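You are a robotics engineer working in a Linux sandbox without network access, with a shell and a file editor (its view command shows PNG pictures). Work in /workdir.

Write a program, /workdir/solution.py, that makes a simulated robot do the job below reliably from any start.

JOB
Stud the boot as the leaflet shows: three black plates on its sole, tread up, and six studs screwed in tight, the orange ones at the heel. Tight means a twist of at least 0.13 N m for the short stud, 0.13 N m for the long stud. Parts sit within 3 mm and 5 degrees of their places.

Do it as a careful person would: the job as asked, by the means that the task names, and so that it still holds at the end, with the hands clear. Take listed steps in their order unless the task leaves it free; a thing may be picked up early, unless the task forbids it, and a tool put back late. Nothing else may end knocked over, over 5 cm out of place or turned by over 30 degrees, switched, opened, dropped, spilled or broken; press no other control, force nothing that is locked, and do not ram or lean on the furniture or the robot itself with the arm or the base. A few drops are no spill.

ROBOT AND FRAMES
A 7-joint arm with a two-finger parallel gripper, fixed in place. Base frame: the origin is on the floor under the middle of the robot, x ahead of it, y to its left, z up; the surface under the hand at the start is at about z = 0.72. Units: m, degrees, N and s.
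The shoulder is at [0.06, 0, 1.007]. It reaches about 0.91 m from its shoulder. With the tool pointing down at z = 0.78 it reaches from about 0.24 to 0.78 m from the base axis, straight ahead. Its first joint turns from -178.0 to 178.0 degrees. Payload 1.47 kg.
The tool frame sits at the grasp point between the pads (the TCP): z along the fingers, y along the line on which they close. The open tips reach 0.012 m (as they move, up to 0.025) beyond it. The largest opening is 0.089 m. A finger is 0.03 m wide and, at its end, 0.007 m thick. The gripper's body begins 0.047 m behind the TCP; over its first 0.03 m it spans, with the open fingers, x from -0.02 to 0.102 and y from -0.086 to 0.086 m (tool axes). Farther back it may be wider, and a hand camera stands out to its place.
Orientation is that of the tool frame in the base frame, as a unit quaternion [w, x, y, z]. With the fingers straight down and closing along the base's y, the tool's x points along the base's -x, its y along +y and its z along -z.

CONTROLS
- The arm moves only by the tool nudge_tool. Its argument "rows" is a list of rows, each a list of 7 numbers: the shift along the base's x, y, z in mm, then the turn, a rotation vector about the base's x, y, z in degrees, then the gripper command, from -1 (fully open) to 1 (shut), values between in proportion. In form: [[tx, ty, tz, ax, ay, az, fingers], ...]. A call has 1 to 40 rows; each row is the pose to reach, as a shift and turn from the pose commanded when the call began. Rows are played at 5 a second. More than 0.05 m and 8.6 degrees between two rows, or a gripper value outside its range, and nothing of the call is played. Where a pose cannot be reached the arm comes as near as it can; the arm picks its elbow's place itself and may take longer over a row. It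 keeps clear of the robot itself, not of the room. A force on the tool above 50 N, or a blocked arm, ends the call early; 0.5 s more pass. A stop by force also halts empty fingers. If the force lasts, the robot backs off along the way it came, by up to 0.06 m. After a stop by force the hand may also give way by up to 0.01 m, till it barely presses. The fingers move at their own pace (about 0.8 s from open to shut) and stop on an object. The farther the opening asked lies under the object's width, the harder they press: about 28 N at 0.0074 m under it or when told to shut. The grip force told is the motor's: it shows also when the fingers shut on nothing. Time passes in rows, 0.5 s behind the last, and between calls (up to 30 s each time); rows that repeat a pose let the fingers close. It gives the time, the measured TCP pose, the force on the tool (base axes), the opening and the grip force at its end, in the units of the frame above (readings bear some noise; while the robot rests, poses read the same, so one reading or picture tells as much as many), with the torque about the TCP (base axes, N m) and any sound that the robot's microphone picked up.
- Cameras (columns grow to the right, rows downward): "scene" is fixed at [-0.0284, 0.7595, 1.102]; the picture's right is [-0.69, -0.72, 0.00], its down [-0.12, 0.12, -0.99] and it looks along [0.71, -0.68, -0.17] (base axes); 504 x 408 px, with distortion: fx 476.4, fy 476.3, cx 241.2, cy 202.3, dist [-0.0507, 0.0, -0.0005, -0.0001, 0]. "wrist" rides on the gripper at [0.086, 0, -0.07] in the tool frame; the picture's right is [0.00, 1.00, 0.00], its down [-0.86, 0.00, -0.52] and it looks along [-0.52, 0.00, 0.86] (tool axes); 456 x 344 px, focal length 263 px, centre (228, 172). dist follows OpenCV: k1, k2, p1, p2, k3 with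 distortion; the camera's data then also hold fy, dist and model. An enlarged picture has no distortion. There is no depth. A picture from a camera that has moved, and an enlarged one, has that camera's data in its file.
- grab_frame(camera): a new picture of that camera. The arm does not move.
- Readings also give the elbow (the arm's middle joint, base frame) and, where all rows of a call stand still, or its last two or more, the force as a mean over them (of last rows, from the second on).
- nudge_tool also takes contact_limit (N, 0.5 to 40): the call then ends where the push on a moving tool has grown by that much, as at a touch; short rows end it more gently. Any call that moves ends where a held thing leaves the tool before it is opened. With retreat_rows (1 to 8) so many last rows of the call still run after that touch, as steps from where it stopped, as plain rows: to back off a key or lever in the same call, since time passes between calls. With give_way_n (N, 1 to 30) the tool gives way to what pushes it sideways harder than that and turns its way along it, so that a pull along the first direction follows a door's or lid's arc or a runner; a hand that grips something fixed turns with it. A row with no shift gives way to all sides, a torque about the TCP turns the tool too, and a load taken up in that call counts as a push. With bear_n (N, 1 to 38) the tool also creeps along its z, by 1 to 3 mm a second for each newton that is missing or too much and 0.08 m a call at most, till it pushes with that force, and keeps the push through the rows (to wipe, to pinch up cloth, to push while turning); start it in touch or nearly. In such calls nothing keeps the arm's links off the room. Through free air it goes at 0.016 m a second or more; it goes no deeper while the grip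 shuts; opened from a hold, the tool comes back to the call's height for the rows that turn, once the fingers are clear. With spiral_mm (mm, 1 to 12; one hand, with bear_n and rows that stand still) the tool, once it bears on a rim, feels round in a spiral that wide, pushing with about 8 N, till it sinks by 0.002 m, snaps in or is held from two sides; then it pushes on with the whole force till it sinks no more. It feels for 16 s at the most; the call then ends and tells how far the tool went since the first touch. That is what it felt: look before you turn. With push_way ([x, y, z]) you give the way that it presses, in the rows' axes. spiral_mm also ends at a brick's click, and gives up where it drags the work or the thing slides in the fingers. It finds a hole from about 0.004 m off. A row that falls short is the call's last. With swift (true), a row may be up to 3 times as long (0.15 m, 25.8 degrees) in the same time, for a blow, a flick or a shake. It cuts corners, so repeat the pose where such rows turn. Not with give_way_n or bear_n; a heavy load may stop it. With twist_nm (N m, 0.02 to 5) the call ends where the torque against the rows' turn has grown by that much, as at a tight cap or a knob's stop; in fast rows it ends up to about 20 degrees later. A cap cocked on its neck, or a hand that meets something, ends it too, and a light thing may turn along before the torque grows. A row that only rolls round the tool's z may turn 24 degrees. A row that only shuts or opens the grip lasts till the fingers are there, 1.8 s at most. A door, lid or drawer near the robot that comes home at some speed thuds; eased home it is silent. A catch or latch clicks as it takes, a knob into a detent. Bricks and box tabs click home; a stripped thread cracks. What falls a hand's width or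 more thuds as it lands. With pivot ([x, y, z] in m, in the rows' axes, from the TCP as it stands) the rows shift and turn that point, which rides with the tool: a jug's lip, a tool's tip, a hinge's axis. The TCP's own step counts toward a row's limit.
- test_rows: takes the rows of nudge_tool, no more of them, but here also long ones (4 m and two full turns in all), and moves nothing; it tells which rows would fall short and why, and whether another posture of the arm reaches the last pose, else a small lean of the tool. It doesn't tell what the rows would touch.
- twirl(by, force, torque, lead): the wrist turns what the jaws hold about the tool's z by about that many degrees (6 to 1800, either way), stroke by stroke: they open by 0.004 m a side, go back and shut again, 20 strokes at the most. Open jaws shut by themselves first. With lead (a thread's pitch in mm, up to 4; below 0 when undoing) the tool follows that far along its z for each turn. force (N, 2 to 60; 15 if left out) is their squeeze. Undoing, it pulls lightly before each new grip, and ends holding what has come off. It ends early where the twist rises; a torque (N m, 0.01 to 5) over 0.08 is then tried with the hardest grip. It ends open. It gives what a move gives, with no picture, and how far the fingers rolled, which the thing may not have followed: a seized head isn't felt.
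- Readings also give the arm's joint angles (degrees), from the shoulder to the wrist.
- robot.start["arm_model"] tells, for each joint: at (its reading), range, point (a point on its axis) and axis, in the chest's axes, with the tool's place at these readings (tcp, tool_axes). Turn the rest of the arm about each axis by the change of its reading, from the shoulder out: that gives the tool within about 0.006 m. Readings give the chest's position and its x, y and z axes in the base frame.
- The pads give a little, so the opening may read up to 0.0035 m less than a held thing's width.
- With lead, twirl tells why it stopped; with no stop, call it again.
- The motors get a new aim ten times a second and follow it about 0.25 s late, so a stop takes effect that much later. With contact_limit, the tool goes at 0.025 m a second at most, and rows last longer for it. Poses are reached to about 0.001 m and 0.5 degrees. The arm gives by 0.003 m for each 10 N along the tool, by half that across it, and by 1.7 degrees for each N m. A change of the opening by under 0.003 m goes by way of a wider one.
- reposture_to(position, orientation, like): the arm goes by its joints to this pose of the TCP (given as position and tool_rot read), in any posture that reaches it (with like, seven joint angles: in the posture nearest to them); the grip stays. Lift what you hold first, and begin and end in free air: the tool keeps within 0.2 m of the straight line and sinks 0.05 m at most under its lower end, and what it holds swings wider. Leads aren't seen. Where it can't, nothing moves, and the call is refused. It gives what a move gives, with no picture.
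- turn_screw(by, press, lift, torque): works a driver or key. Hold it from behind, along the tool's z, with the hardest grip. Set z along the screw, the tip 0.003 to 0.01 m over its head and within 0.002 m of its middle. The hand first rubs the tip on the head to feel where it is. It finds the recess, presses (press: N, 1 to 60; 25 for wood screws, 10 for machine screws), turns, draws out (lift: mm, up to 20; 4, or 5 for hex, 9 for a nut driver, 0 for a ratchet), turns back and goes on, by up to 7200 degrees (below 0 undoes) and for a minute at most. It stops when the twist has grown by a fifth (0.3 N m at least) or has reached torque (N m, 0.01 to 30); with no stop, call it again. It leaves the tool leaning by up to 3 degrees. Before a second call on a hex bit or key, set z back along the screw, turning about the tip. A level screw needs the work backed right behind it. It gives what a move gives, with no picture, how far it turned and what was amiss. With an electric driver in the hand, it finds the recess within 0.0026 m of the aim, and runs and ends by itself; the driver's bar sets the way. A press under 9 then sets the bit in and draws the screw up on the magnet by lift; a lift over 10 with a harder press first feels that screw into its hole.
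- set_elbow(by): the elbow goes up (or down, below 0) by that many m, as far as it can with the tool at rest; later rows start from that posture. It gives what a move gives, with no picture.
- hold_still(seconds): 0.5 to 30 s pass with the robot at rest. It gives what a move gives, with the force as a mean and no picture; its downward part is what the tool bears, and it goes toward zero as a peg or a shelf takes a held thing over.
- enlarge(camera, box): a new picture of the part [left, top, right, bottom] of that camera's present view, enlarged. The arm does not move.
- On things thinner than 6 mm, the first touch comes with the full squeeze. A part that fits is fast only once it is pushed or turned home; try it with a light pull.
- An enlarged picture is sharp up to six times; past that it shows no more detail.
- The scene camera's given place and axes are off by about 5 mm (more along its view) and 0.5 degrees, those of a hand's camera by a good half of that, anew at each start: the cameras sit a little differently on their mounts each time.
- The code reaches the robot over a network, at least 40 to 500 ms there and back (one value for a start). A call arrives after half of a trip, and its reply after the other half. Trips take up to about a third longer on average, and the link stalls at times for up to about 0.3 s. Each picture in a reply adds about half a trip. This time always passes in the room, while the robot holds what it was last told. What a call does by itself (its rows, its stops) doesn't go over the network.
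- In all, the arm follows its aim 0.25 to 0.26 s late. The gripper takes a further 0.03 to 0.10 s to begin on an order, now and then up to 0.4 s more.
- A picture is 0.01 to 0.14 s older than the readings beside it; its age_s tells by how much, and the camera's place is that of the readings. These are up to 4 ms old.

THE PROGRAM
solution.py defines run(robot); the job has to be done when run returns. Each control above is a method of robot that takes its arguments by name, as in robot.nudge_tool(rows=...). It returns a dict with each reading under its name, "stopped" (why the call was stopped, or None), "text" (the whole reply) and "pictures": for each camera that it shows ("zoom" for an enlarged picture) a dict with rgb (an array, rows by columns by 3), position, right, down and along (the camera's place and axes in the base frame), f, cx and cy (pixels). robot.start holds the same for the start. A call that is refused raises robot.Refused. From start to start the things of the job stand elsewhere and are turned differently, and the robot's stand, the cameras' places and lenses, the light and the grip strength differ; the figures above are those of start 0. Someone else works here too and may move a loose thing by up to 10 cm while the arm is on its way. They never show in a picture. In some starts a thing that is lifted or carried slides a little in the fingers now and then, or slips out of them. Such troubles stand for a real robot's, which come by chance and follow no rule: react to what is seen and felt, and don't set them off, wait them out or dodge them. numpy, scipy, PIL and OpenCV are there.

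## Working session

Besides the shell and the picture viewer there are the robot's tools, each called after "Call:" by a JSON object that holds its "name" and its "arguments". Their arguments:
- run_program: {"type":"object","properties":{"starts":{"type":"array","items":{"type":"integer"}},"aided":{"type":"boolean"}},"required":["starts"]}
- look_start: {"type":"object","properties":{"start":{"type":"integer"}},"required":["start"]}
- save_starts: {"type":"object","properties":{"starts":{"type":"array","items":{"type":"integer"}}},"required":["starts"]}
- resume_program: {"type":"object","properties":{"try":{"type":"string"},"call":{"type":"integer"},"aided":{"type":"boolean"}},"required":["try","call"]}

Start 0 reads:
time_s: 0.0
position: [0.388, -0.0505, 1.1183]
tool_rot: [0.0, 0.0, 1.0, 0.0]
ft_force: [0.4, 0.7, 0.9]
moment: [0.0, 0.02, 0.01]
gripper_width: 0.089
grip_force: 0.0
joint angles: [-81.7, -47.1, 43.1, 115.5, 30.7, 101.0, 137.2]
elbow: [0.0685, 0.1895, 1.2332]
chest position: [-0.0, -0.0, 1.007]
chest axes: [[1.0, 0.0004, 0.0], [-0.0004, 1.0, 0.0], [0.0, 0.0, 1.0]]
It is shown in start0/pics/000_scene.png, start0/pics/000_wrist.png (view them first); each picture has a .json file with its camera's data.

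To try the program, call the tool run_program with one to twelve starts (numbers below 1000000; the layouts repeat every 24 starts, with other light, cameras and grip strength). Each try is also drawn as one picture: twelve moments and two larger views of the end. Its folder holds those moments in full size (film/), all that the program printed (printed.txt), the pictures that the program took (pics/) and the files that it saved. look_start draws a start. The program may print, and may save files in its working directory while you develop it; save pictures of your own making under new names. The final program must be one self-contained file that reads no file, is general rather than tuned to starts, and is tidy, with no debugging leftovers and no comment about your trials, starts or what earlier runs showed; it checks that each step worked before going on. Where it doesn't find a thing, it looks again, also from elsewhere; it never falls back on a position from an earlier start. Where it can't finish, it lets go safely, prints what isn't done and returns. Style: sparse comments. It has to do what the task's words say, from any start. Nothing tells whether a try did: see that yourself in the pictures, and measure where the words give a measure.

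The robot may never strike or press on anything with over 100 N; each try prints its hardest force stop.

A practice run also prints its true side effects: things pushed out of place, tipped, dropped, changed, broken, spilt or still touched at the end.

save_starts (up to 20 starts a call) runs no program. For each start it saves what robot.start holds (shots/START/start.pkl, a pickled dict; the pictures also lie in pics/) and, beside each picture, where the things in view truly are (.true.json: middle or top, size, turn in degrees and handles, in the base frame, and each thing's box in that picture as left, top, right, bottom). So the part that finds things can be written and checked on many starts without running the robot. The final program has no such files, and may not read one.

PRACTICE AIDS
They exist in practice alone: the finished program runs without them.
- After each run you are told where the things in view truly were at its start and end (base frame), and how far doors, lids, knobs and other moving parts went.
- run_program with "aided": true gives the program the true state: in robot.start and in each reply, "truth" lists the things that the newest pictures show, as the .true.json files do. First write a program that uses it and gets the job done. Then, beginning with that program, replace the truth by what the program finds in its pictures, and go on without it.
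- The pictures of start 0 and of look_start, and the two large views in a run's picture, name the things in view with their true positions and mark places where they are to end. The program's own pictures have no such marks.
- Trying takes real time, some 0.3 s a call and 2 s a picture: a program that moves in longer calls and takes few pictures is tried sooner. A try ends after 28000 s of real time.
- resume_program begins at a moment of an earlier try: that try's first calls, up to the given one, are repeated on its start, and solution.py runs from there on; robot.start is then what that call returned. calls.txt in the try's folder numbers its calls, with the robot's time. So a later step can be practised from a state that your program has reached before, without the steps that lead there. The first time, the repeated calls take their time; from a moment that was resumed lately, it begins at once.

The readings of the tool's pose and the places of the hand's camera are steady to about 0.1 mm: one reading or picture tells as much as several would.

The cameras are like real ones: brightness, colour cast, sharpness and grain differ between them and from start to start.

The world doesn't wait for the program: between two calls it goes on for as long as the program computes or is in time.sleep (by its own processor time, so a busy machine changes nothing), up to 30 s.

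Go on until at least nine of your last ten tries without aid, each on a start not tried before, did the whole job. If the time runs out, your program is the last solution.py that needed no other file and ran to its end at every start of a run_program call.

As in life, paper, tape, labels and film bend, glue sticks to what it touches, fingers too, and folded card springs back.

```bash
cd /workdir; ls -laR . | head -50; cat start0/pics/*.json; nproc; free -g; python3 -c "import numpy, scipy, cv2; print(numpy.__version__, scipy.__version__, cv2.__version__)"
```

```text
.:
total 16
drwxr-xr-x  4 agent agent 4096 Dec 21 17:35 .
drwxr-xr-x 22 root  root  4096 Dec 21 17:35 ..
drwxr-xr-x  2 agent agent 4096 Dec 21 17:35 pics
drwxr-xr-x  3 agent agent 4096 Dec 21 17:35 start0

./pics:
total 8
drwxr-xr-x 2 agent agent 4096 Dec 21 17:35 .
drwxr-xr-x 4 agent agent 4096 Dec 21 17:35 ..

./start0:
total 12
drwxr-xr-x 3 agent agent 4096 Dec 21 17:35 .
drwxr-xr-x 4 agent agent 4096 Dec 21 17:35 ..
drwxr-xr-x 2 agent agent 4096 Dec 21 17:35 pics

./start0/pics:
total 476
drwxr-xr-x 2 agent agent   4096 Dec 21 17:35 .
drwxr-xr-x 3 agent agent   4096 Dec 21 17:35 ..
-rw-r--r-- 1 agent agent    276 Jan  1  1970 000_scene.json
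-rw-r--r-- 1 agent agent 268473 Jan  1  1970 000_scene.png
-rw-r--r-- 1 agent agent    196 Jan  1  1970 000_wrist.json
-rw-r--r-- 1 agent agent 196781 Jan  1  1970 000_wrist.png
{"position": [-0.0284, 0.7595, 1.102], "right": [-0.6925, -0.7214, 0.0], "down": [-0.1199, 0.1151, -0.9861], "along": [0.7114, -0.6829, -0.1662], "f": 476.4, "cx": 241.2, "cy": 202.3, "fy": 476.3, "dist": [-0.0507, 0.0, -0.0005, -0.0001, 0], "model": "radial", "age_s": 0.093}{"position": [0.3012, -0.0506, 1.1881], "right": [0.0001, 1.0, 0.0005], "down": [0.8566, -0.0004, 0.5161], "along": [0.5161, 0.0003, -0.8566], "f": 263.4, "cx": 228.0, "cy": 172.0, "age_s": 0.025}2
               total        used        free      shared  buff/cache   available
Mem:               3           0           3           0           0           3
Swap:              0           0           0
2.3.5 1.16.1 4.12.0
```

View /workdir/start0/pics/000_scene.png

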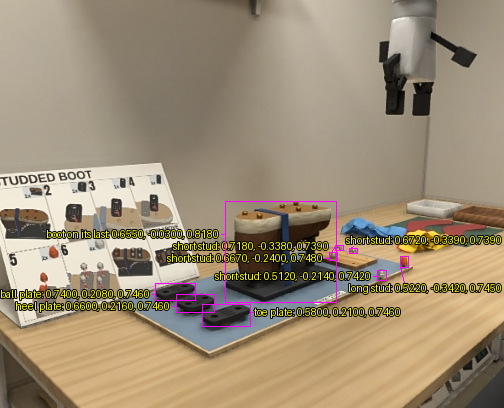

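View /workdir/start0/pics/000_wrist.png

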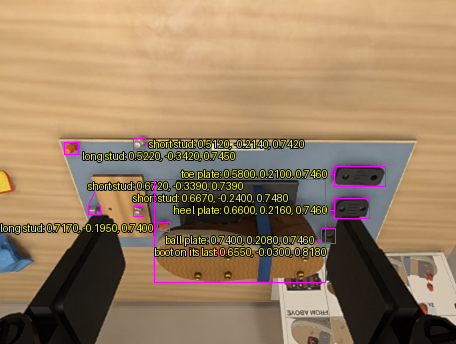

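Call:
{"name": "save_starts", "arguments": {"starts": [0,1,2,3,4,5,6,7,8,9,10,11]}}

```text
shots/0: start.pkl, pics/000_scene.true.json, pics/000_wrist.true.json
shots/1: start.pkl, pics/000_scene.true.json, pics/000_wrist.true.json
shots/2: start.pkl, pics/000_scene.true.json, pics/000_wrist.true.json
shots/3: start.pkl, pics/000_scene.true.json, pics/000_wrist.true.json
shots/4: start.pkl, pics/000_scene.true.json, pics/000_wrist.true.json
shots/5: start.pkl, pics/000_scene.true.json, pics/000_wrist.true.json
shots/6: start.pkl, pics/000_scene.true.json, pics/000_wrist.true.json
shots/7: start.pkl, pics/000_scene.true.json, pics/000_wrist.true.json
shots/8: start.pkl, pics/000_scene.true.json, pics/000_wrist.true.json
shots/9: start.pkl, pics/000_scene.true.json, pics/000_wrist.true.json
shots/10: start.pkl, pics/000_scene.true.json, pics/000_wrist.true.json
shots/11: start.pkl, pics/000_scene.true.json, pics/000_wrist.true.json
```

```bash
cd /workdir; ls -R shots | head -30; cat shots/0/pics/*.true.json; python3 -c "
import pickle
d=pickle.load(open('shots/0/start.pkl','rb'))
for k,v in d.items():
    if k!='pictures': print(k,':',v)
for c,p in d['pictures'].items():
    print(c,{k:(v if k!='rgb' else v.shape) for k,v in p.items()})
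"
```

```text
shots:
0
1
10
11
2
3
4
5
6
7
8
9

shots/0:
pics
start.pkl

shots/0/pics:
000_scene.json
000_scene.png
000_scene.true.json
000_wrist.json
000_wrist.png
000_wrist.true.json

shots/1:
pics
start.pkl

{"time_s": 0.0, "things": [{"name": "toe plate", "centre": [0.58, 0.21, 0.746], "size": [0.038, 0.092, 0.01], "yaw": -2.0, "tilt": 0, "foot_top_z": [0.741, 0.751], "box": [202, 304, 250, 326]}, {"name": "heel plate", "centre": [0.66, 0.216, 0.746], "size": [0.046, 0.067, 0.01], "yaw": 3.0, "tilt": 0, "foot_top_z": [0.741, 0.751], "box": [176, 294, 214, 312]}, {"name": "ball plate", "centre": [0.74, 0.208, 0.746], "size": [0.038, 0.082, 0.01], "yaw": 0.0, "tilt": 0, "foot_top_z": [0.741, 0.751], "box": [155, 283, 195, 300]}, {"name": "short stud", "centre": [0.512, -0.214, 0.742], "size": [0.017, 0.02, 0.022], "yaw": 7.0, "tilt": 0, "foot_top_z": [0.731, 0.753], "box": [377, 270, 386, 280]}, {"name": "short stud", "centre": [0.667, -0.24, 0.748], "size": [0.017, 0.02, 0.022], "yaw": -73.0, "tilt": 0, "foot_top_z": [0.736, 0.759], "box": [329, 252, 337, 260]}, {"name": "short stud", "centre": [0.672, -0.339, 0.739], "size": [0.017, 0.02, 0.022], "yaw": 170.0, "tilt": 90, "foot_top_z": [0.727, 0.752], "box": [349, 248, 357, 253]}, {"name": "short stud", "centre": [0.718, -0.338, 0.739], "size": [0.017, 0.02, 0.022], "yaw": 10.0, "tilt": 90, "foot_top_z": [0.727, 0.752], "box": [335, 245, 343, 250]}, {"name": "long stud", "centre": [0.522, -0.342, 0.745], "size": [0.017, 0.02, 0.028], "yaw": -147.0, "tilt": 0, "foot_top_z": [0.731, 0.758], "box": [400, 256, 408, 267]}, {"name": "long stud", "centre": [0.717, -0.195, 0.74], "size": [0.017, 0.02, 0.028], "yaw": 178.0, "tilt": 103, "foot_top_z": [0.724, 0.755]}, {"name": "boot on its last", "centre": [0.655, -0.03, 0.818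], "size": [0.28, 0.12, 0.174], "yaw": -90.0, "tilt": 0, "foot_top_z": [0.731, 0.905], "box": [225, 201, 336, 302]}]}{"time_s": 0.0, "things": [{"name": "toe plate", "centre": [0.58, 0.21, 0.746], "size": [0.038, 0.092, 0.01], "yaw": -2.0, "tilt": 0, "foot_top_z": [0.741, 0.751], "box": [334, 166, 385, 186]}, {"name": "heel plate", "centre": [0.66, 0.216, 0.746], "size": [0.046, 0.067, 0.01], "yaw": 3.0, "tilt": 0, "foot_top_z": [0.741, 0.751], "box": [334, 198, 369, 218]}, {"name": "ball plate", "centre": [0.74, 0.208, 0.746], "size": [0.038, 0.082, 0.01], "yaw": 0.0, "tilt": 0, "foot_top_z": [0.741, 0.751], "box": [321, 228, 335, 243]}, {"name": "short stud", "centre": [0.512, -0.214, 0.742], "size": [0.017, 0.02, 0.022], "yaw": 7.0, "tilt": 0, "foot_top_z": [0.731, 0.753], "box": [133, 138, 145, 149]}, {"name": "short stud", "centre": [0.667, -0.24, 0.748], "size": [0.017, 0.02, 0.022], "yaw": -73.0, "tilt": 0, "foot_top_z": [0.736, 0.759], "box": [133, 206, 143, 216]}, {"name": "short stud", "centre": [0.672, -0.339, 0.739], "size": [0.017, 0.02, 0.022], "yaw": 170.0, "tilt": 90, "foot_top_z": [0.727, 0.752], "box": [88, 205, 100, 214]}, {"name": "short stud", "centre": [0.718, -0.338, 0.739], "size": [0.017, 0.02, 0.022], "yaw": 10.0, "tilt": 90, "foot_top_z": [0.727, 0.752]}, {"name": "long stud", "centre": [0.522, -0.342, 0.745], "size": [0.017, 0.02, 0.028], "yaw": -147.0, "tilt": 0, "foot_top_z": [0.731, 0.758], "box": [64, 142, 78, 154]}, {"name": "long stud", "centre": [0.717, -0.195, 0.74], "size": [0.017, 0.02, 0.028], "yaw": 178.0, "tilt": 103, "foot_top_z": [0.724, 0.755], "box": [157, 222, 169, 231]}, {"name": "boot on its last", "centre": [0.655, -0.03, 0.818], "size": [0.28, 0.12, 0.174], "yaw": -90.0, "tilt": 0, "foot_top_z": [0.731, 0.905], "box": [154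, 179, 325, 282]}]}stopped : None
text : time_s: 0.0
position: [0.388, -0.0505, 1.1183]
tool_rot: [0.0, 0.0, 1.0, 0.0]
ft_force: [0.4, 0.7, 0.9]
moment: [0.0, 0.02, 0.01]
gripper_width: 0.089
grip_force: 0.0
joint angles: [-81.7, -47.1, 43.1, 115.5, 30.7, 101.0, 137.2]
elbow: [0.0685, 0.1895, 1.2332]
chest position: [-0.0, -0.0, 1.007]
chest axes: [[1.0, 0.0004, 0.0], [-0.0004, 1.0, 0.0], [0.0, 0.0, 1.0]]
time_s : 0.0
position : [0.388, -0.0505, 1.1183]
tool_rot : [0.0, 0.0, 1.0, 0.0]
ft_force : [0.4, 0.7, 0.9]
moment : [0.0, 0.02, 0.01]
gripper_width : 0.089
grip_force : 0.0
joint angles : [-81.7, -47.1, 43.1, 115.5, 30.7, 101.0, 137.2]
elbow : [0.0685, 0.1895, 1.2332]
chest position : [-0.0, -0.0, 1.007]
chest axes : [[1.0, 0.0004, 0.0], [-0.0004, 1.0, 0.0], [0.0, 0.0, 1.0]]
arm_model : {'at': [-81.67, -47.14, 43.05, 115.5, 30.65, 100.98, 137.24], 'range': [[-175.0, 175.0], [-116.0, 118.0], [-175.0, 175.0], [-3.0, 181.0], [-175.0, 175.0], [-95.0, 178.0], [-175.0, 175.0]], 'point': [[0.06, 0.0, 0.0], [0.06, 0.0, 0.0], [0.0289, 0.2125, 0.1993], [0.0681, 0.1919, 0.2274], [0.3324, 0.0011, 0.3582], [0.3324, 0.0011, 0.3582], [0.3881, -0.0505, 0.2612]], 'axis': [[0.0, 0.0, 1.0], [0.9894, 0.1449, 0.0], [-0.1062, 0.7252, 0.6802], [0.6557, 0.5654, -0.5004], [0.7204, -0.6669, 0.1906], [0.6793, 0.7339, 0.0001], [0.0001, 0.0001, -1.0]], 'slides': [False, False, False, False, False, False, False], 'tcp': [0.3882, -0.0505, 0.1114], 'tool_axes': [[-1.0, 0.0004, -0.0001], [0.0004, 1.0, 0.0001], [0.0001, 0.0001, -1.0]]}
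scene {'position': array([-0.0284,  0.7595,  1.102 ]), 'right': array([-0.6925, -0.7214,  0.    ]), 'down': array([-0.1199,  0.1151, -0.9861]), 'along': array([ 0.7114, -0.6829, -0.1662]), 'f': 476.4, 'cx': 241.2, 'cy': 202.3, 'fy': 476.3, 'dist': array([-0.0507,  0.    , -0.0005, -0.0001,  0.    ]), 'model': 'radial', 'age_s': 0.093, 'rgb': (408, 504, 3)}
wrist {'position': array([ 0.3012, -0.0506,  1.1881]), 'right': array([1.e-04, 1.e+00, 5.e-04]), 'down': array([ 8.566e-01, -4.000e-04,  5.161e-01]), 'along': array([ 5.161e-01,  3.000e-04, -8.566e-01]), 'f': 263.4, 'cx': 228.0, 'cy': 172.0, 'age_s': 0.025, 'rgb': (344, 456, 3)}
```

```bash
cd /workdir; python3 -c "
import pickle, numpy as np, cv2, json
ims=[];ims2=[]
for s in range(12):
    d=pickle.load(open(f'shots/{s}/start.pkl','rb'))
    ims.append(d['pictures']['scene']['rgb']); ims2.append(d['pictures']['wrist']['rgb'])
    print('---',s,d['position'],d['tool_rot'],d['pictures']['scene']['position'],d['pictures']['scene']['along'], d['pictures']['wrist']['f'], d['chest position'],d['pictures']['wrist']['rgb'].shape,d['pictures']['scene']['rgb'].shape)
    seen=set()
    for c in ['scene','wrist']:
      for t in json.load(open(f'shots/{s}/pics/000_{c}.true.json'))['things']:
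        k=(t['name'],tuple(t['centre']))
        if k in seen: continue
        seen.add(k)
        print('   ',{k:v for k,v in t.items() if k!='box'})
def grid(ims,n):
    h=max(i.shape[0] for i in ims); w=max(i.shape[1] for i in ims)
    ims=[cv2.copyMakeBorder(i,0,h-i.shape[0],0,w-i.shape[1],0) for i in ims]
    return np.vstack([np.hstack(ims[i:i+n]) for i in range(0,len(ims),n)])
cv2.imwrite('pics/g_scene.png',grid(ims,4)[...,::-1]);cv2.imwrite('pics/g_wrist.png',grid(ims2,4)[...,::-1])
"
```

```text
--- 0 [0.388, -0.0505, 1.1183] [0.0, 0.0, 1.0, 0.0] [-0.0284  0.7595  1.102 ] [ 0.7114 -0.6829 -0.1662] 263.4 [-0.0, -0.0, 1.007] (344, 456, 3) (408, 504, 3)
    {'name': 'toe plate', 'centre': [0.58, 0.21, 0.746], 'size': [0.038, 0.092, 0.01], 'yaw': -2.0, 'tilt': 0, 'foot_top_z': [0.741, 0.751]}
    {'name': 'heel plate', 'centre': [0.66, 0.216, 0.746], 'size': [0.046, 0.067, 0.01], 'yaw': 3.0, 'tilt': 0, 'foot_top_z': [0.741, 0.751]}
    {'name': 'ball plate', 'centre': [0.74, 0.208, 0.746], 'size': [0.038, 0.082, 0.01], 'yaw': 0.0, 'tilt': 0, 'foot_top_z': [0.741, 0.751]}
    {'name': 'short stud', 'centre': [0.512, -0.214, 0.742], 'size': [0.017, 0.02, 0.022], 'yaw': 7.0, 'tilt': 0, 'foot_top_z': [0.731, 0.753]}
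    {'name': 'short stud', 'centre': [0.667, -0.24, 0.748], 'size': [0.017, 0.02, 0.022], 'yaw': -73.0, 'tilt': 0, 'foot_top_z': [0.736, 0.759]}
    {'name': 'short stud', 'centre': [0.672, -0.339, 0.739], 'size': [0.017, 0.02, 0.022], 'yaw': 170.0, 'tilt': 90, 'foot_top_z': [0.727, 0.752]}
    {'name': 'short stud', 'centre': [0.718, -0.338, 0.739], 'size': [0.017, 0.02, 0.022], 'yaw': 10.0, 'tilt': 90, 'foot_top_z': [0.727, 0.752]}
    {'name': 'long stud', 'centre': [0.522, -0.342, 0.745], 'size': [0.017, 0.02, 0.028], 'yaw': -147.0, 'tilt': 0, 'foot_top_z': [0.731, 0.758]}
    {'name': 'long stud', 'centre': [0.717, -0.195, 0.74], 'size': [0.017, 0.02, 0.028], 'yaw': 178.0, 'tilt': 103, 'foot_top_z': [0.724, 0.755]}
    {'name': 'boot on its last', 'centre': [0.655, -0.03, 0.818], 'size': [0.28, 0.12, 0.174], 'yaw': -90.0, 'tilt': 0, 'foot_top_z': [0.731, 0.905]}
--- 1 [0.3755, 0.111, 1.1288] [0.0, 0.0, 1.0, 0.0] [ 0.0235 -0.6084  1.2551] [ 0.5375  0.7575 -0.3704] 263.4 [0.0001, -0.0, 1.0071] (344, 456, 3) (408, 504, 3)
    {'name': 'toe plate', 'centre': [0.53, 0.36, 0.746], 'size': [0.038, 0.092, 0.01], 'yaw': -2.0, 'tilt': 0, 'foot_top_z': [0.741, 0.751]}
    {'name': 'heel plate', 'centre': [0.61, 0.365, 0.746], 'size': [0.046, 0.067, 0.01], 'yaw': 3.0, 'tilt': 0, 'foot_top_z': [0.741, 0.751]}
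    {'name': 'ball plate', 'centre': [0.69, 0.358, 0.746], 'size': [0.038, 0.082, 0.01], 'yaw': 0.0, 'tilt': 0, 'foot_top_z': [0.741, 0.751]}
    {'name': 'short stud', 'centre': [0.473, -0.068, 0.742], 'size': [0.017, 0.02, 0.022], 'yaw': 13.0, 'tilt': 0, 'foot_top_z': [0.731, 0.753]}
    {'name': 'short stud', 'centre': [0.606, -0.053, 0.739], 'size': [0.017, 0.02, 0.022], 'yaw': 79.0, 'tilt': 90, 'foot_top_z': [0.731, 0.748]}
    {'name': 'short stud', 'centre': [0.616, -0.234, 0.728], 'size': [0.017, 0.02, 0.022], 'yaw': 173.0, 'tilt': 90, 'foot_top_z': [0.716, 0.741]}
    {'name': 'short stud', 'centre': [0.713, -0.109, 0.742], 'size': [0.017, 0.02, 0.022], 'yaw': 102.0, 'tilt': 0, 'foot_top_z': [0.731, 0.753]}
    {'name': 'long stud', 'centre': [0.527, -0.208, 0.745], 'size': [0.017, 0.02, 0.028], 'yaw': 87.0, 'tilt': 0, 'foot_top_z': [0.731, 0.758]}
    {'name': 'long stud', 'centre': [0.717, -0.075, 0.745], 'size': [0.017, 0.02, 0.028], 'yaw': 64.0, 'tilt': 0, 'foot_top_z': [0.731, 0.758]}
    {'name': 'boot on its last', 'centre': [0.605, 0.12, 0.818], 'size': [0.28, 0.12, 0.174], 'yaw': -90.0, 'tilt': 0, 'foot_top_z': [0.731, 0.905]}
--- 2 [0.3318, 0.3667, 1.1509] [0.0, 0.0, 1.0, 0.0] [-0.0112  0.9118  1.1139] [ 0.6896 -0.7013 -0.1807] 263.4 [-0.0001, 0.0002, 1.0069] (344, 456, 3) (408, 504, 3)
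    {'name': 'toe plate', 'centre': [0.58, 0.36, 0.746], 'size': [0.038, 0.092, 0.01], 'yaw': -2.0, 'tilt': 0, 'foot_top_z': [0.741, 0.751]}
    {'name': 'heel plate', 'centre': [0.66, 0.365, 0.746], 'size': [0.046, 0.067, 0.01], 'yaw': 3.0, 'tilt': 0, 'foot_top_z': [0.741, 0.751]}
    {'name': 'ball plate', 'centre': [0.74, 0.358, 0.746], 'size': [0.038, 0.082, 0.01], 'yaw': 0.0, 'tilt': 0, 'foot_top_z': [0.741, 0.751]}
    {'name': 'short stud', 'centre': [0.525, -0.026, 0.742], 'size': [0.017, 0.02, 0.022], 'yaw': 123.0, 'tilt': 0, 'foot_top_z': [0.731, 0.753]}
    {'name': 'short stud', 'centre': [0.667, -0.09, 0.748], 'size': [0.017, 0.02, 0.022], 'yaw': -73.0, 'tilt': 0, 'foot_top_z': [0.736, 0.759]}
    {'name': 'short stud', 'centre': [0.667, -0.152, 0.748], 'size': [0.017, 0.02, 0.022], 'yaw': -56.0, 'tilt': 0, 'foot_top_z': [0.736, 0.759]}
    {'name': 'short stud', 'centre': [0.693, -0.211, 0.742], 'size': [0.017, 0.02, 0.022], 'yaw': -37.0, 'tilt': 0, 'foot_top_z': [0.731, 0.753]}
    {'name': 'long stud', 'centre': [0.461, -0.119, 0.729], 'size': [0.017, 0.02, 0.028], 'yaw': 86.0, 'tilt': 103, 'foot_top_z': [0.713, 0.744]}
    {'name': 'long stud', 'centre': [0.741, -0.056, 0.745], 'size': [0.017, 0.02, 0.028], 'yaw': 71.0, 'tilt': 0, 'foot_top_z': [0.731, 0.758]}
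--- 3 [0.3289, 0.3307, 1.1604] [0.0, 0.0, 1.0, 0.0] [ 0.0908 -0.4848  1.2168] [ 0.5046  0.792  -0.3436] 263.4 [0.0001, 0.0, 1.0069] (344, 456, 3) (408, 504, 3)
    {'name': 'toe plate', 'centre': [0.53, 0.46, 0.746], 'size': [0.038, 0.092, 0.01], 'yaw': -2.0, 'tilt': 0, 'foot_top_z': [0.741, 0.751]}
    {'name': 'heel plate', 'centre': [0.61, 0.465, 0.746], 'size': [0.046, 0.067, 0.01], 'yaw': 3.0, 'tilt': 0, 'foot_top_z': [0.741, 0.751]}
    {'name': 'ball plate', 'centre': [0.69, 0.458, 0.746], 'size': [0.038, 0.082, 0.01], 'yaw': 0.0, 'tilt': 0, 'foot_top_z': [0.741, 0.751]}
    {'name': 'short stud', 'centre': [0.473, 0.091, 0.742], 'size': [0.017, 0.02, 0.022], 'yaw': 53.0, 'tilt': 0, 'foot_top_z': [0.731, 0.753]}
    {'name': 'short stud', 'centre': [0.64, 0.046, 0.742], 'size': [0.017, 0.02, 0.022], 'yaw': -57.0, 'tilt': 0, 'foot_top_z': [0.731, 0.753]}
    {'name': 'short stud', 'centre': [0.617, -0.052, 0.748], 'size': [0.017, 0.02, 0.022], 'yaw': -56.0, 'tilt': 0, 'foot_top_z': [0.736, 0.759]}
    {'name': 'short stud', 'centre': [0.679, -0.052, 0.748], 'size': [0.017, 0.02, 0.022], 'yaw': -39.0, 'tilt': 0, 'foot_top_z': [0.736, 0.759]}
    {'name': 'long stud', 'centre': [0.501, -0.043, 0.745], 'size': [0.017, 0.02, 0.028], 'yaw': -83.0, 'tilt': 0, 'foot_top_z': [0.731, 0.758]}
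    {'name': 'long stud', 'centre': [0.711, 0.063, 0.745], 'size': [0.017, 0.02, 0.028], 'yaw': 38.0, 'tilt': 0, 'foot_top_z': [0.731, 0.758]}
--- 4 [0.3014, 0.1087, 1.16] [0.0, 0.0, 1.0, 0.0] [ 0.0499 -0.6989  1.1997] [ 0.5453  0.7764 -0.3162] 263.4 [-0.0001, 0.0001, 1.0069] (344, 456, 3) (408, 504, 3)
    {'name': 'toe plate', 'centre': [0.53, 0.26, 0.746], 'size': [0.038, 0.092, 0.01], 'yaw': -2.0, 'tilt': 0, 'foot_top_z': [0.741, 0.751]}
    {'name': 'heel plate', 'centre': [0.61, 0.265, 0.746], 'size': [0.046, 0.067, 0.01], 'yaw': 3.0, 'tilt': 0, 'foot_top_z': [0.741, 0.751]}
    {'name': 'ball plate', 'centre': [0.69, 0.258, 0.746], 'size': [0.038, 0.082, 0.01], 'yaw': 0.0, 'tilt': 0, 'foot_top_z': [0.741, 0.751]}
    {'name': 'short stud', 'centre': [0.569, -0.154, 0.739], 'size': [0.017, 0.02, 0.022], 'yaw': -98.0, 'tilt': 90, 'foot_top_z': [0.731, 0.748]}
    {'name': 'short stud', 'centre': [0.628, -0.159, 0.742], 'size': [0.017, 0.02, 0.022], 'yaw': 56.0, 'tilt': 0, 'foot_top_z': [0.731, 0.753]}
    {'name': 'short stud', 'centre': [0.617, -0.252, 0.748], 'size': [0.017, 0.02, 0.022], 'yaw': -56.0, 'tilt': 0, 'foot_top_z': [0.736, 0.759]}
    {'name': 'short stud', 'centre': [0.669, -0.292, 0.742], 'size': [0.017, 0.02, 0.022], 'yaw': 28.0, 'tilt': 0, 'foot_top_z': [0.731, 0.753]}
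    {'name': 'long stud', 'centre': [0.576, -0.311, 0.745], 'size': [0.017, 0.02, 0.028], 'yaw': -45.0, 'tilt': 0, 'foot_top_z': [0.731, 0.758]}
    {'name': 'long stud', 'centre': [0.772, -0.223, 0.729], 'size': [0.017, 0.02, 0.028], 'yaw': 172.0, 'tilt': 103, 'foot_top_z': [0.717, 0.74]}
--- 5 [0.3813, 0.0202, 1.1039] [0.0, -0.001, 1.0, 0.0] [-0.262  -0.8664  1.4694] [ 0.6226  0.6593 -0.4215] 263.4 [0.0, -0.0001, 1.0071] (344, 456, 3) (408, 504, 3)
    {'name': 'toe plate', 'centre': [0.53, 0.21, 0.746], 'size': [0.038, 0.092, 0.01], 'yaw': -2.0, 'tilt': 0, 'foot_top_z': [0.741, 0.751]}
    {'name': 'heel plate', 'centre': [0.61, 0.215, 0.746], 'size': [0.046, 0.067, 0.01], 'yaw': 3.0, 'tilt': 0, 'foot_top_z': [0.741, 0.751]}
    {'name': 'ball plate', 'centre': [0.69, 0.208, 0.746], 'size': [0.038, 0.082, 0.01], 'yaw': 0.0, 'tilt': 0, 'foot_top_z': [0.741, 0.751]}
    {'name': 'short stud', 'centre': [0.555, -0.24, 0.748], 'size': [0.017, 0.02, 0.022], 'yaw': -90.0, 'tilt': 0, 'foot_top_z': [0.736, 0.759]}
    {'name': 'short stud', 'centre': [0.617, -0.24, 0.748], 'size': [0.017, 0.02, 0.022], 'yaw': -73.0, 'tilt': 0, 'foot_top_z': [0.736, 0.759]}
    {'name': 'short stud', 'centre': [0.656, -0.36, 0.742], 'size': [0.017, 0.02, 0.022], 'yaw': 2.0, 'tilt': 0, 'foot_top_z': [0.731, 0.753]}
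    {'name': 'short stud', 'centre': [0.779, -0.259, 0.731], 'size': [0.017, 0.02, 0.022], 'yaw': -29.0, 'tilt': 0, 'foot_top_z': [0.72, 0.742]}
    {'name': 'long stud', 'centre': [0.594, -0.343, 0.745], 'size': [0.017, 0.02, 0.028], 'yaw': -144.0, 'tilt': 0, 'foot_top_z': [0.731, 0.758]}
    {'name': 'long stud', 'centre': [0.722, -0.191, 0.745], 'size': [0.017, 0.02, 0.028], 'yaw': -84.0, 'tilt': 0, 'foot_top_z': [0.731, 0.758]}
    {'name': 'boot on its last', 'centre': [0.605, -0.03, 0.818], 'size': [0.28, 0.12, 0.174], 'yaw': -90.0, 'tilt': 0, 'foot_top_z': [0.731, 0.905]}
    {'name': 'boot stud work board', 'centre': [0.605, -0.03, 0.731], 'size': [0.68, 0.29, 0.023], 'yaw': -90.0, 'tilt': 0, 'foot_top_z': [0.72, 0.743]}
--- 6 [0.3521, 0.2516, 1.104] [0.0, 0.0, 1.0, 0.0] [-0.3639 -0.8048  1.3773] [ 0.7012  0.6209 -0.3504] 263.4 [0.0002, -0.0, 1.0071] (344, 456, 3) (408, 504, 3)
    {'name': 'toe plate', 'centre': [0.53, 0.26, 0.746], 'size': [0.038, 0.092, 0.01], 'yaw': -2.0, 'tilt': 0, 'foot_top_z': [0.741, 0.751]}
    {'name': 'heel plate', 'centre': [0.61, 0.265, 0.746], 'size': [0.046, 0.067, 0.01], 'yaw': 3.0, 'tilt': 0, 'foot_top_z': [0.741, 0.751]}
    {'name': 'ball plate', 'centre': [0.69, 0.258, 0.746], 'size': [0.038, 0.082, 0.01], 'yaw': 0.0, 'tilt': 0, 'foot_top_z': [0.741, 0.751]}
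    {'name': 'short stud', 'centre': [0.519, -0.179, 0.739], 'size': [0.017, 0.02, 0.022], 'yaw': 79.0, 'tilt': 90, 'foot_top_z': [0.727, 0.752]}
    {'name': 'short stud', 'centre': [0.594, -0.16, 0.742], 'size': [0.017, 0.02, 0.022], 'yaw': 161.0, 'tilt': 0, 'foot_top_z': [0.731, 0.753]}
    {'name': 'short stud', 'centre': [0.582, -0.337, 0.728], 'size': [0.017, 0.02, 0.022], 'yaw': -69.0, 'tilt': 90, 'foot_top_z': [0.72, 0.737]}
    {'name': 'short stud', 'centre': [0.708, -0.263, 0.742], 'size': [0.017, 0.02, 0.022], 'yaw': -3.0, 'tilt': 0, 'foot_top_z': [0.731, 0.753]}
    {'name': 'long stud', 'centre': [0.517, -0.313, 0.745], 'size': [0.017, 0.02, 0.028], 'yaw': -96.0, 'tilt': 0, 'foot_top_z': [0.731, 0.758]}
    {'name': 'long stud', 'centre': [0.769, -0.214, 0.729], 'size': [0.017, 0.02, 0.028], 'yaw': 84.0, 'tilt': 103, 'foot_top_z': [0.713, 0.744]}
    {'name': 'boot on its last', 'centre': [0.605, 0.02, 0.818], 'size': [0.28, 0.12, 0.174], 'yaw': -90.0, 'tilt': 0, 'foot_top_z': [0.731, 0.905]}
--- 7 [0.4132, -0.2323, 1.1537] [0.0, 0.0, 1.0, 0.0] [-0.0484 -0.7151  1.1468] [ 0.6319  0.7323 -0.2538] 263.4 [-0.0, 0.0, 1.007] (344, 456, 3) (408, 504, 3)
    {'name': 'toe plate', 'centre': [0.53, 0.21, 0.746], 'size': [0.038, 0.092, 0.01], 'yaw': -2.0, 'tilt': 0, 'foot_top_z': [0.741, 0.751]}
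    {'name': 'heel plate', 'centre': [0.61, 0.215, 0.746], 'size': [0.046, 0.067, 0.01], 'yaw': 3.0, 'tilt': 0, 'foot_top_z': [0.741, 0.751]}
    {'name': 'ball plate', 'centre': [0.69, 0.208, 0.746], 'size': [0.038, 0.082, 0.01], 'yaw': 0.0, 'tilt': 0, 'foot_top_z': [0.741, 0.751]}
    {'name': 'short stud', 'centre': [0.5, -0.204, 0.742], 'size': [0.017, 0.02, 0.022], 'yaw': 105.0, 'tilt': 0, 'foot_top_z': [0.731, 0.753]}
    {'name': 'short stud', 'centre': [0.617, -0.24, 0.748], 'size': [0.017, 0.02, 0.022], 'yaw': -73.0, 'tilt': 0, 'foot_top_z': [0.736, 0.759]}
    {'name': 'short stud', 'centre': [0.596, -0.356, 0.742], 'size': [0.017, 0.02, 0.022], 'yaw': 76.0, 'tilt': 0, 'foot_top_z': [0.731, 0.753]}
    {'name': 'short stud', 'centre': [0.667, -0.34, 0.739], 'size': [0.017, 0.02, 0.022], 'yaw': -170.0, 'tilt': 90, 'foot_top_z': [0.727, 0.752]}
    {'name': 'long stud', 'centre': [0.488, -0.329, 0.745], 'size': [0.017, 0.02, 0.028], 'yaw': 110.0, 'tilt': 0, 'foot_top_z': [0.731, 0.758]}
    {'name': 'long stud', 'centre': [0.718, -0.221, 0.745], 'size': [0.017, 0.02, 0.028], 'yaw': 142.0, 'tilt': 0, 'foot_top_z': [0.731, 0.758]}
    {'name': 'boot on its last', 'centre': [0.605, -0.03, 0.818], 'size': [0.28, 0.12, 0.174], 'yaw': -90.0, 'tilt': 0, 'foot_top_z': [0.731, 0.905]}
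--- 8 [0.383, 0.0823, 1.1164] [0.0, 0.0, 1.0, 0.0] [-0.2854 -0.8603  1.2329] [ 0.6772  0.6975 -0.2343] 263.4 [-0.0001, -0.0, 1.0069] (344, 456, 3) (408, 504, 3)
    {'name': 'toe plate', 'centre': [0.53, 0.36, 0.746], 'size': [0.038, 0.092, 0.01], 'yaw': -2.0, 'tilt': 0, 'foot_top_z': [0.741, 0.751]}
    {'name': 'heel plate', 'centre': [0.61, 0.365, 0.746], 'size': [0.046, 0.067, 0.01], 'yaw': 3.0, 'tilt': 0, 'foot_top_z': [0.741, 0.751]}
    {'name': 'ball plate', 'centre': [0.69, 0.358, 0.746], 'size': [0.038, 0.082, 0.01], 'yaw': 0.0, 'tilt': 0, 'foot_top_z': [0.741, 0.751]}
    {'name': 'short stud', 'centre': [0.512, -0.071, 0.742], 'size': [0.017, 0.02, 0.022], 'yaw': -45.0, 'tilt': 0, 'foot_top_z': [0.731, 0.753]}
    {'name': 'short stud', 'centre': [0.608, -0.049, 0.742], 'size': [0.017, 0.02, 0.022], 'yaw': -37.0, 'tilt': 0, 'foot_top_z': [0.731, 0.753]}
    {'name': 'short stud', 'centre': [0.602, -0.229, 0.729], 'size': [0.017, 0.02, 0.022], 'yaw': 44.0, 'tilt': 46, 'foot_top_z': [0.712, 0.746]}
    {'name': 'short stud', 'centre': [0.655, -0.253, 0.729], 'size': [0.017, 0.02, 0.022], 'yaw': 65.0, 'tilt': 111, 'foot_top_z': [0.714, 0.745]}
    {'name': 'long stud', 'centre': [0.518, -0.206, 0.745], 'size': [0.017, 0.02, 0.028], 'yaw': -1.0, 'tilt': 0, 'foot_top_z': [0.731, 0.758]}
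    {'name': 'long stud', 'centre': [0.735, -0.115, 0.745], 'size': [0.017, 0.02, 0.028], 'yaw': -82.0, 'tilt': 0, 'foot_top_z': [0.731, 0.758]}
    {'name': 'boot on its last', 'centre': [0.605, 0.12, 0.818], 'size': [0.28, 0.12, 0.174], 'yaw': -90.0, 'tilt': 0, 'foot_top_z': [0.731, 0.905]}
--- 9 [0.3461, 0.4066, 1.1089] [0.0, 0.0, 1.0, 0.0] [-0.1256  0.9652  1.1349] [ 0.7439 -0.6314 -0.2189] 263.4 [-0.0001, -0.0002, 1.0071] (344, 456, 3) (408, 504, 3)
    {'name': 'toe plate', 'centre': [0.53, 0.46, 0.746], 'size': [0.038, 0.092, 0.01], 'yaw': -2.0, 'tilt': 0, 'foot_top_z': [0.741, 0.751]}
    {'name': 'heel plate', 'centre': [0.61, 0.465, 0.746], 'size': [0.046, 0.067, 0.01], 'yaw': 3.0, 'tilt': 0, 'foot_top_z': [0.741, 0.751]}
    {'name': 'ball plate', 'centre': [0.69, 0.458, 0.746], 'size': [0.038, 0.082, 0.01], 'yaw': 0.0, 'tilt': 0, 'foot_top_z': [0.741, 0.751]}
    {'name': 'short stud', 'centre': [0.568, 0.048, 0.739], 'size': [0.017, 0.02, 0.022], 'yaw': -20.0, 'tilt': 90, 'foot_top_z': [0.727, 0.752]}
    {'name': 'short stud', 'centre': [0.611, 0.058, 0.742], 'size': [0.017, 0.02, 0.022], 'yaw': -86.0, 'tilt': 0, 'foot_top_z': [0.731, 0.753]}
    {'name': 'short stud', 'centre': [0.617, -0.052, 0.748], 'size': [0.017, 0.02, 0.022], 'yaw': -56.0, 'tilt': 0, 'foot_top_z': [0.736, 0.759]}
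    {'name': 'short stud', 'centre': [0.68, -0.085, 0.742], 'size': [0.017, 0.02, 0.022], 'yaw': 28.0, 'tilt': 0, 'foot_top_z': [0.731, 0.753]}
    {'name': 'long stud', 'centre': [0.483, -0.045, 0.745], 'size': [0.017, 0.02, 0.028], 'yaw': 96.0, 'tilt': 0, 'foot_top_z': [0.731, 0.758]}
    {'name': 'long stud', 'centre': [0.729, 0.021, 0.745], 'size': [0.017, 0.02, 0.028], 'yaw': 24.0, 'tilt': 0, 'foot_top_z': [0.731, 0.758]}
    {'name': 'boot on its last', 'centre': [0.605, 0.22, 0.818], 'size': [0.28, 0.12, 0.174], 'yaw': -90.0, 'tilt': 0, 'foot_top_z': [0.731, 0.905]}
--- 10 [0.4672, -0.1447, 1.1873] [0.0, 0.0, 1.0, 0.0] [-0.0767  0.9872  1.2021] [ 0.7015 -0.6605 -0.2675] 263.4 [0.0001, 0.0, 1.007] (344, 456, 3) (408, 504, 3)
    {'name': 'toe plate', 'centre': [0.53, 0.46, 0.746], 'size': [0.038, 0.092, 0.01], 'yaw': -2.0, 'tilt': 0, 'foot_top_z': [0.741, 0.751]}
    {'name': 'heel plate', 'centre': [0.61, 0.465, 0.746], 'size': [0.046, 0.067, 0.01], 'yaw': 3.0, 'tilt': 0, 'foot_top_z': [0.741, 0.751]}
    {'name': 'ball plate', 'centre': [0.69, 0.458, 0.746], 'size': [0.038, 0.082, 0.01], 'yaw': 0.0, 'tilt': 0, 'foot_top_z': [0.741, 0.751]}
    {'name': 'short stud', 'centre': [0.449, 0.064, 0.731], 'size': [0.017, 0.02, 0.022], 'yaw': -49.0, 'tilt': 0, 'foot_top_z': [0.72, 0.742]}
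    {'name': 'short stud', 'centre': [0.602, 0.048, 0.739], 'size': [0.017, 0.02, 0.022], 'yaw': 9.0, 'tilt': 90, 'foot_top_z': [0.727, 0.752]}
    {'name': 'short stud', 'centre': [0.592, -0.088, 0.739], 'size': [0.017, 0.02, 0.022], 'yaw': 170.0, 'tilt': 90, 'foot_top_z': [0.727, 0.752]}
    {'name': 'short stud', 'centre': [0.679, -0.052, 0.748], 'size': [0.017, 0.02, 0.022], 'yaw': -39.0, 'tilt': 0, 'foot_top_z': [0.736, 0.759]}
    {'name': 'long stud', 'centre': [0.466, -0.063, 0.745], 'size': [0.017, 0.02, 0.028], 'yaw': 121.0, 'tilt': 0, 'foot_top_z': [0.731, 0.758]}
    {'name': 'long stud', 'centre': [0.68, 0.045, 0.745], 'size': [0.017, 0.02, 0.028], 'yaw': 125.0, 'tilt': 0, 'foot_top_z': [0.731, 0.758]}
--- 11 [0.3635, -0.0694, 1.1327] [0.0, 0.0, 1.0, 0.0] [ 0.236  -0.1289  1.8622] [ 0.3747  0.0818 -0.9236] 263.4 [-0.0001, 0.0, 1.007] (344, 456, 3) (408, 504, 3)
    {'name': 'toe plate', 'centre': [0.58, 0.21, 0.746], 'size': [0.038, 0.092, 0.01], 'yaw': -2.0, 'tilt': 0, 'foot_top_z': [0.741, 0.751]}
    {'name': 'heel plate', 'centre': [0.66, 0.215, 0.746], 'size': [0.046, 0.067, 0.01], 'yaw': 3.0, 'tilt': 0, 'foot_top_z': [0.741, 0.751]}
    {'name': 'ball plate', 'centre': [0.74, 0.208, 0.746], 'size': [0.038, 0.082, 0.01], 'yaw': 0.0, 'tilt': 0, 'foot_top_z': [0.741, 0.751]}
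    {'name': 'short stud', 'centre': [0.568, -0.243, 0.739], 'size': [0.017, 0.02, 0.022], 'yaw': 89.0, 'tilt': 90, 'foot_top_z': [0.727, 0.752]}
    {'name': 'short stud', 'centre': [0.628, -0.202, 0.742], 'size': [0.017, 0.02, 0.022], 'yaw': -5.0, 'tilt': 0, 'foot_top_z': [0.731, 0.753]}
    {'name': 'short stud', 'centre': [0.635, -0.341, 0.742], 'size': [0.017, 0.02, 0.022], 'yaw': 62.0, 'tilt': 0, 'foot_top_z': [0.731, 0.753]}
    {'name': 'short stud', 'centre': [0.702, -0.386, 0.731], 'size': [0.017, 0.02, 0.022], 'yaw': -122.0, 'tilt': 0, 'foot_top_z': [0.72, 0.742]}
    {'name': 'long stud', 'centre': [0.555, -0.386, 0.734], 'size': [0.017, 0.02, 0.028], 'yaw': -101.0, 'tilt': 0, 'foot_top_z': [0.72, 0.747]}
    {'name': 'long stud', 'centre': [0.716, -0.21, 0.745], 'size': [0.017, 0.02, 0.028], 'yaw': -15.0, 'tilt': 0, 'foot_top_z': [0.731, 0.758]}
    {'name': 'boot on its last', 'centre': [0.655, -0.03, 0.818], 'size': [0.28, 0.12, 0.174], 'yaw': -90.0, 'tilt': 0, 'foot_top_z': [0.731, 0.905]}
```

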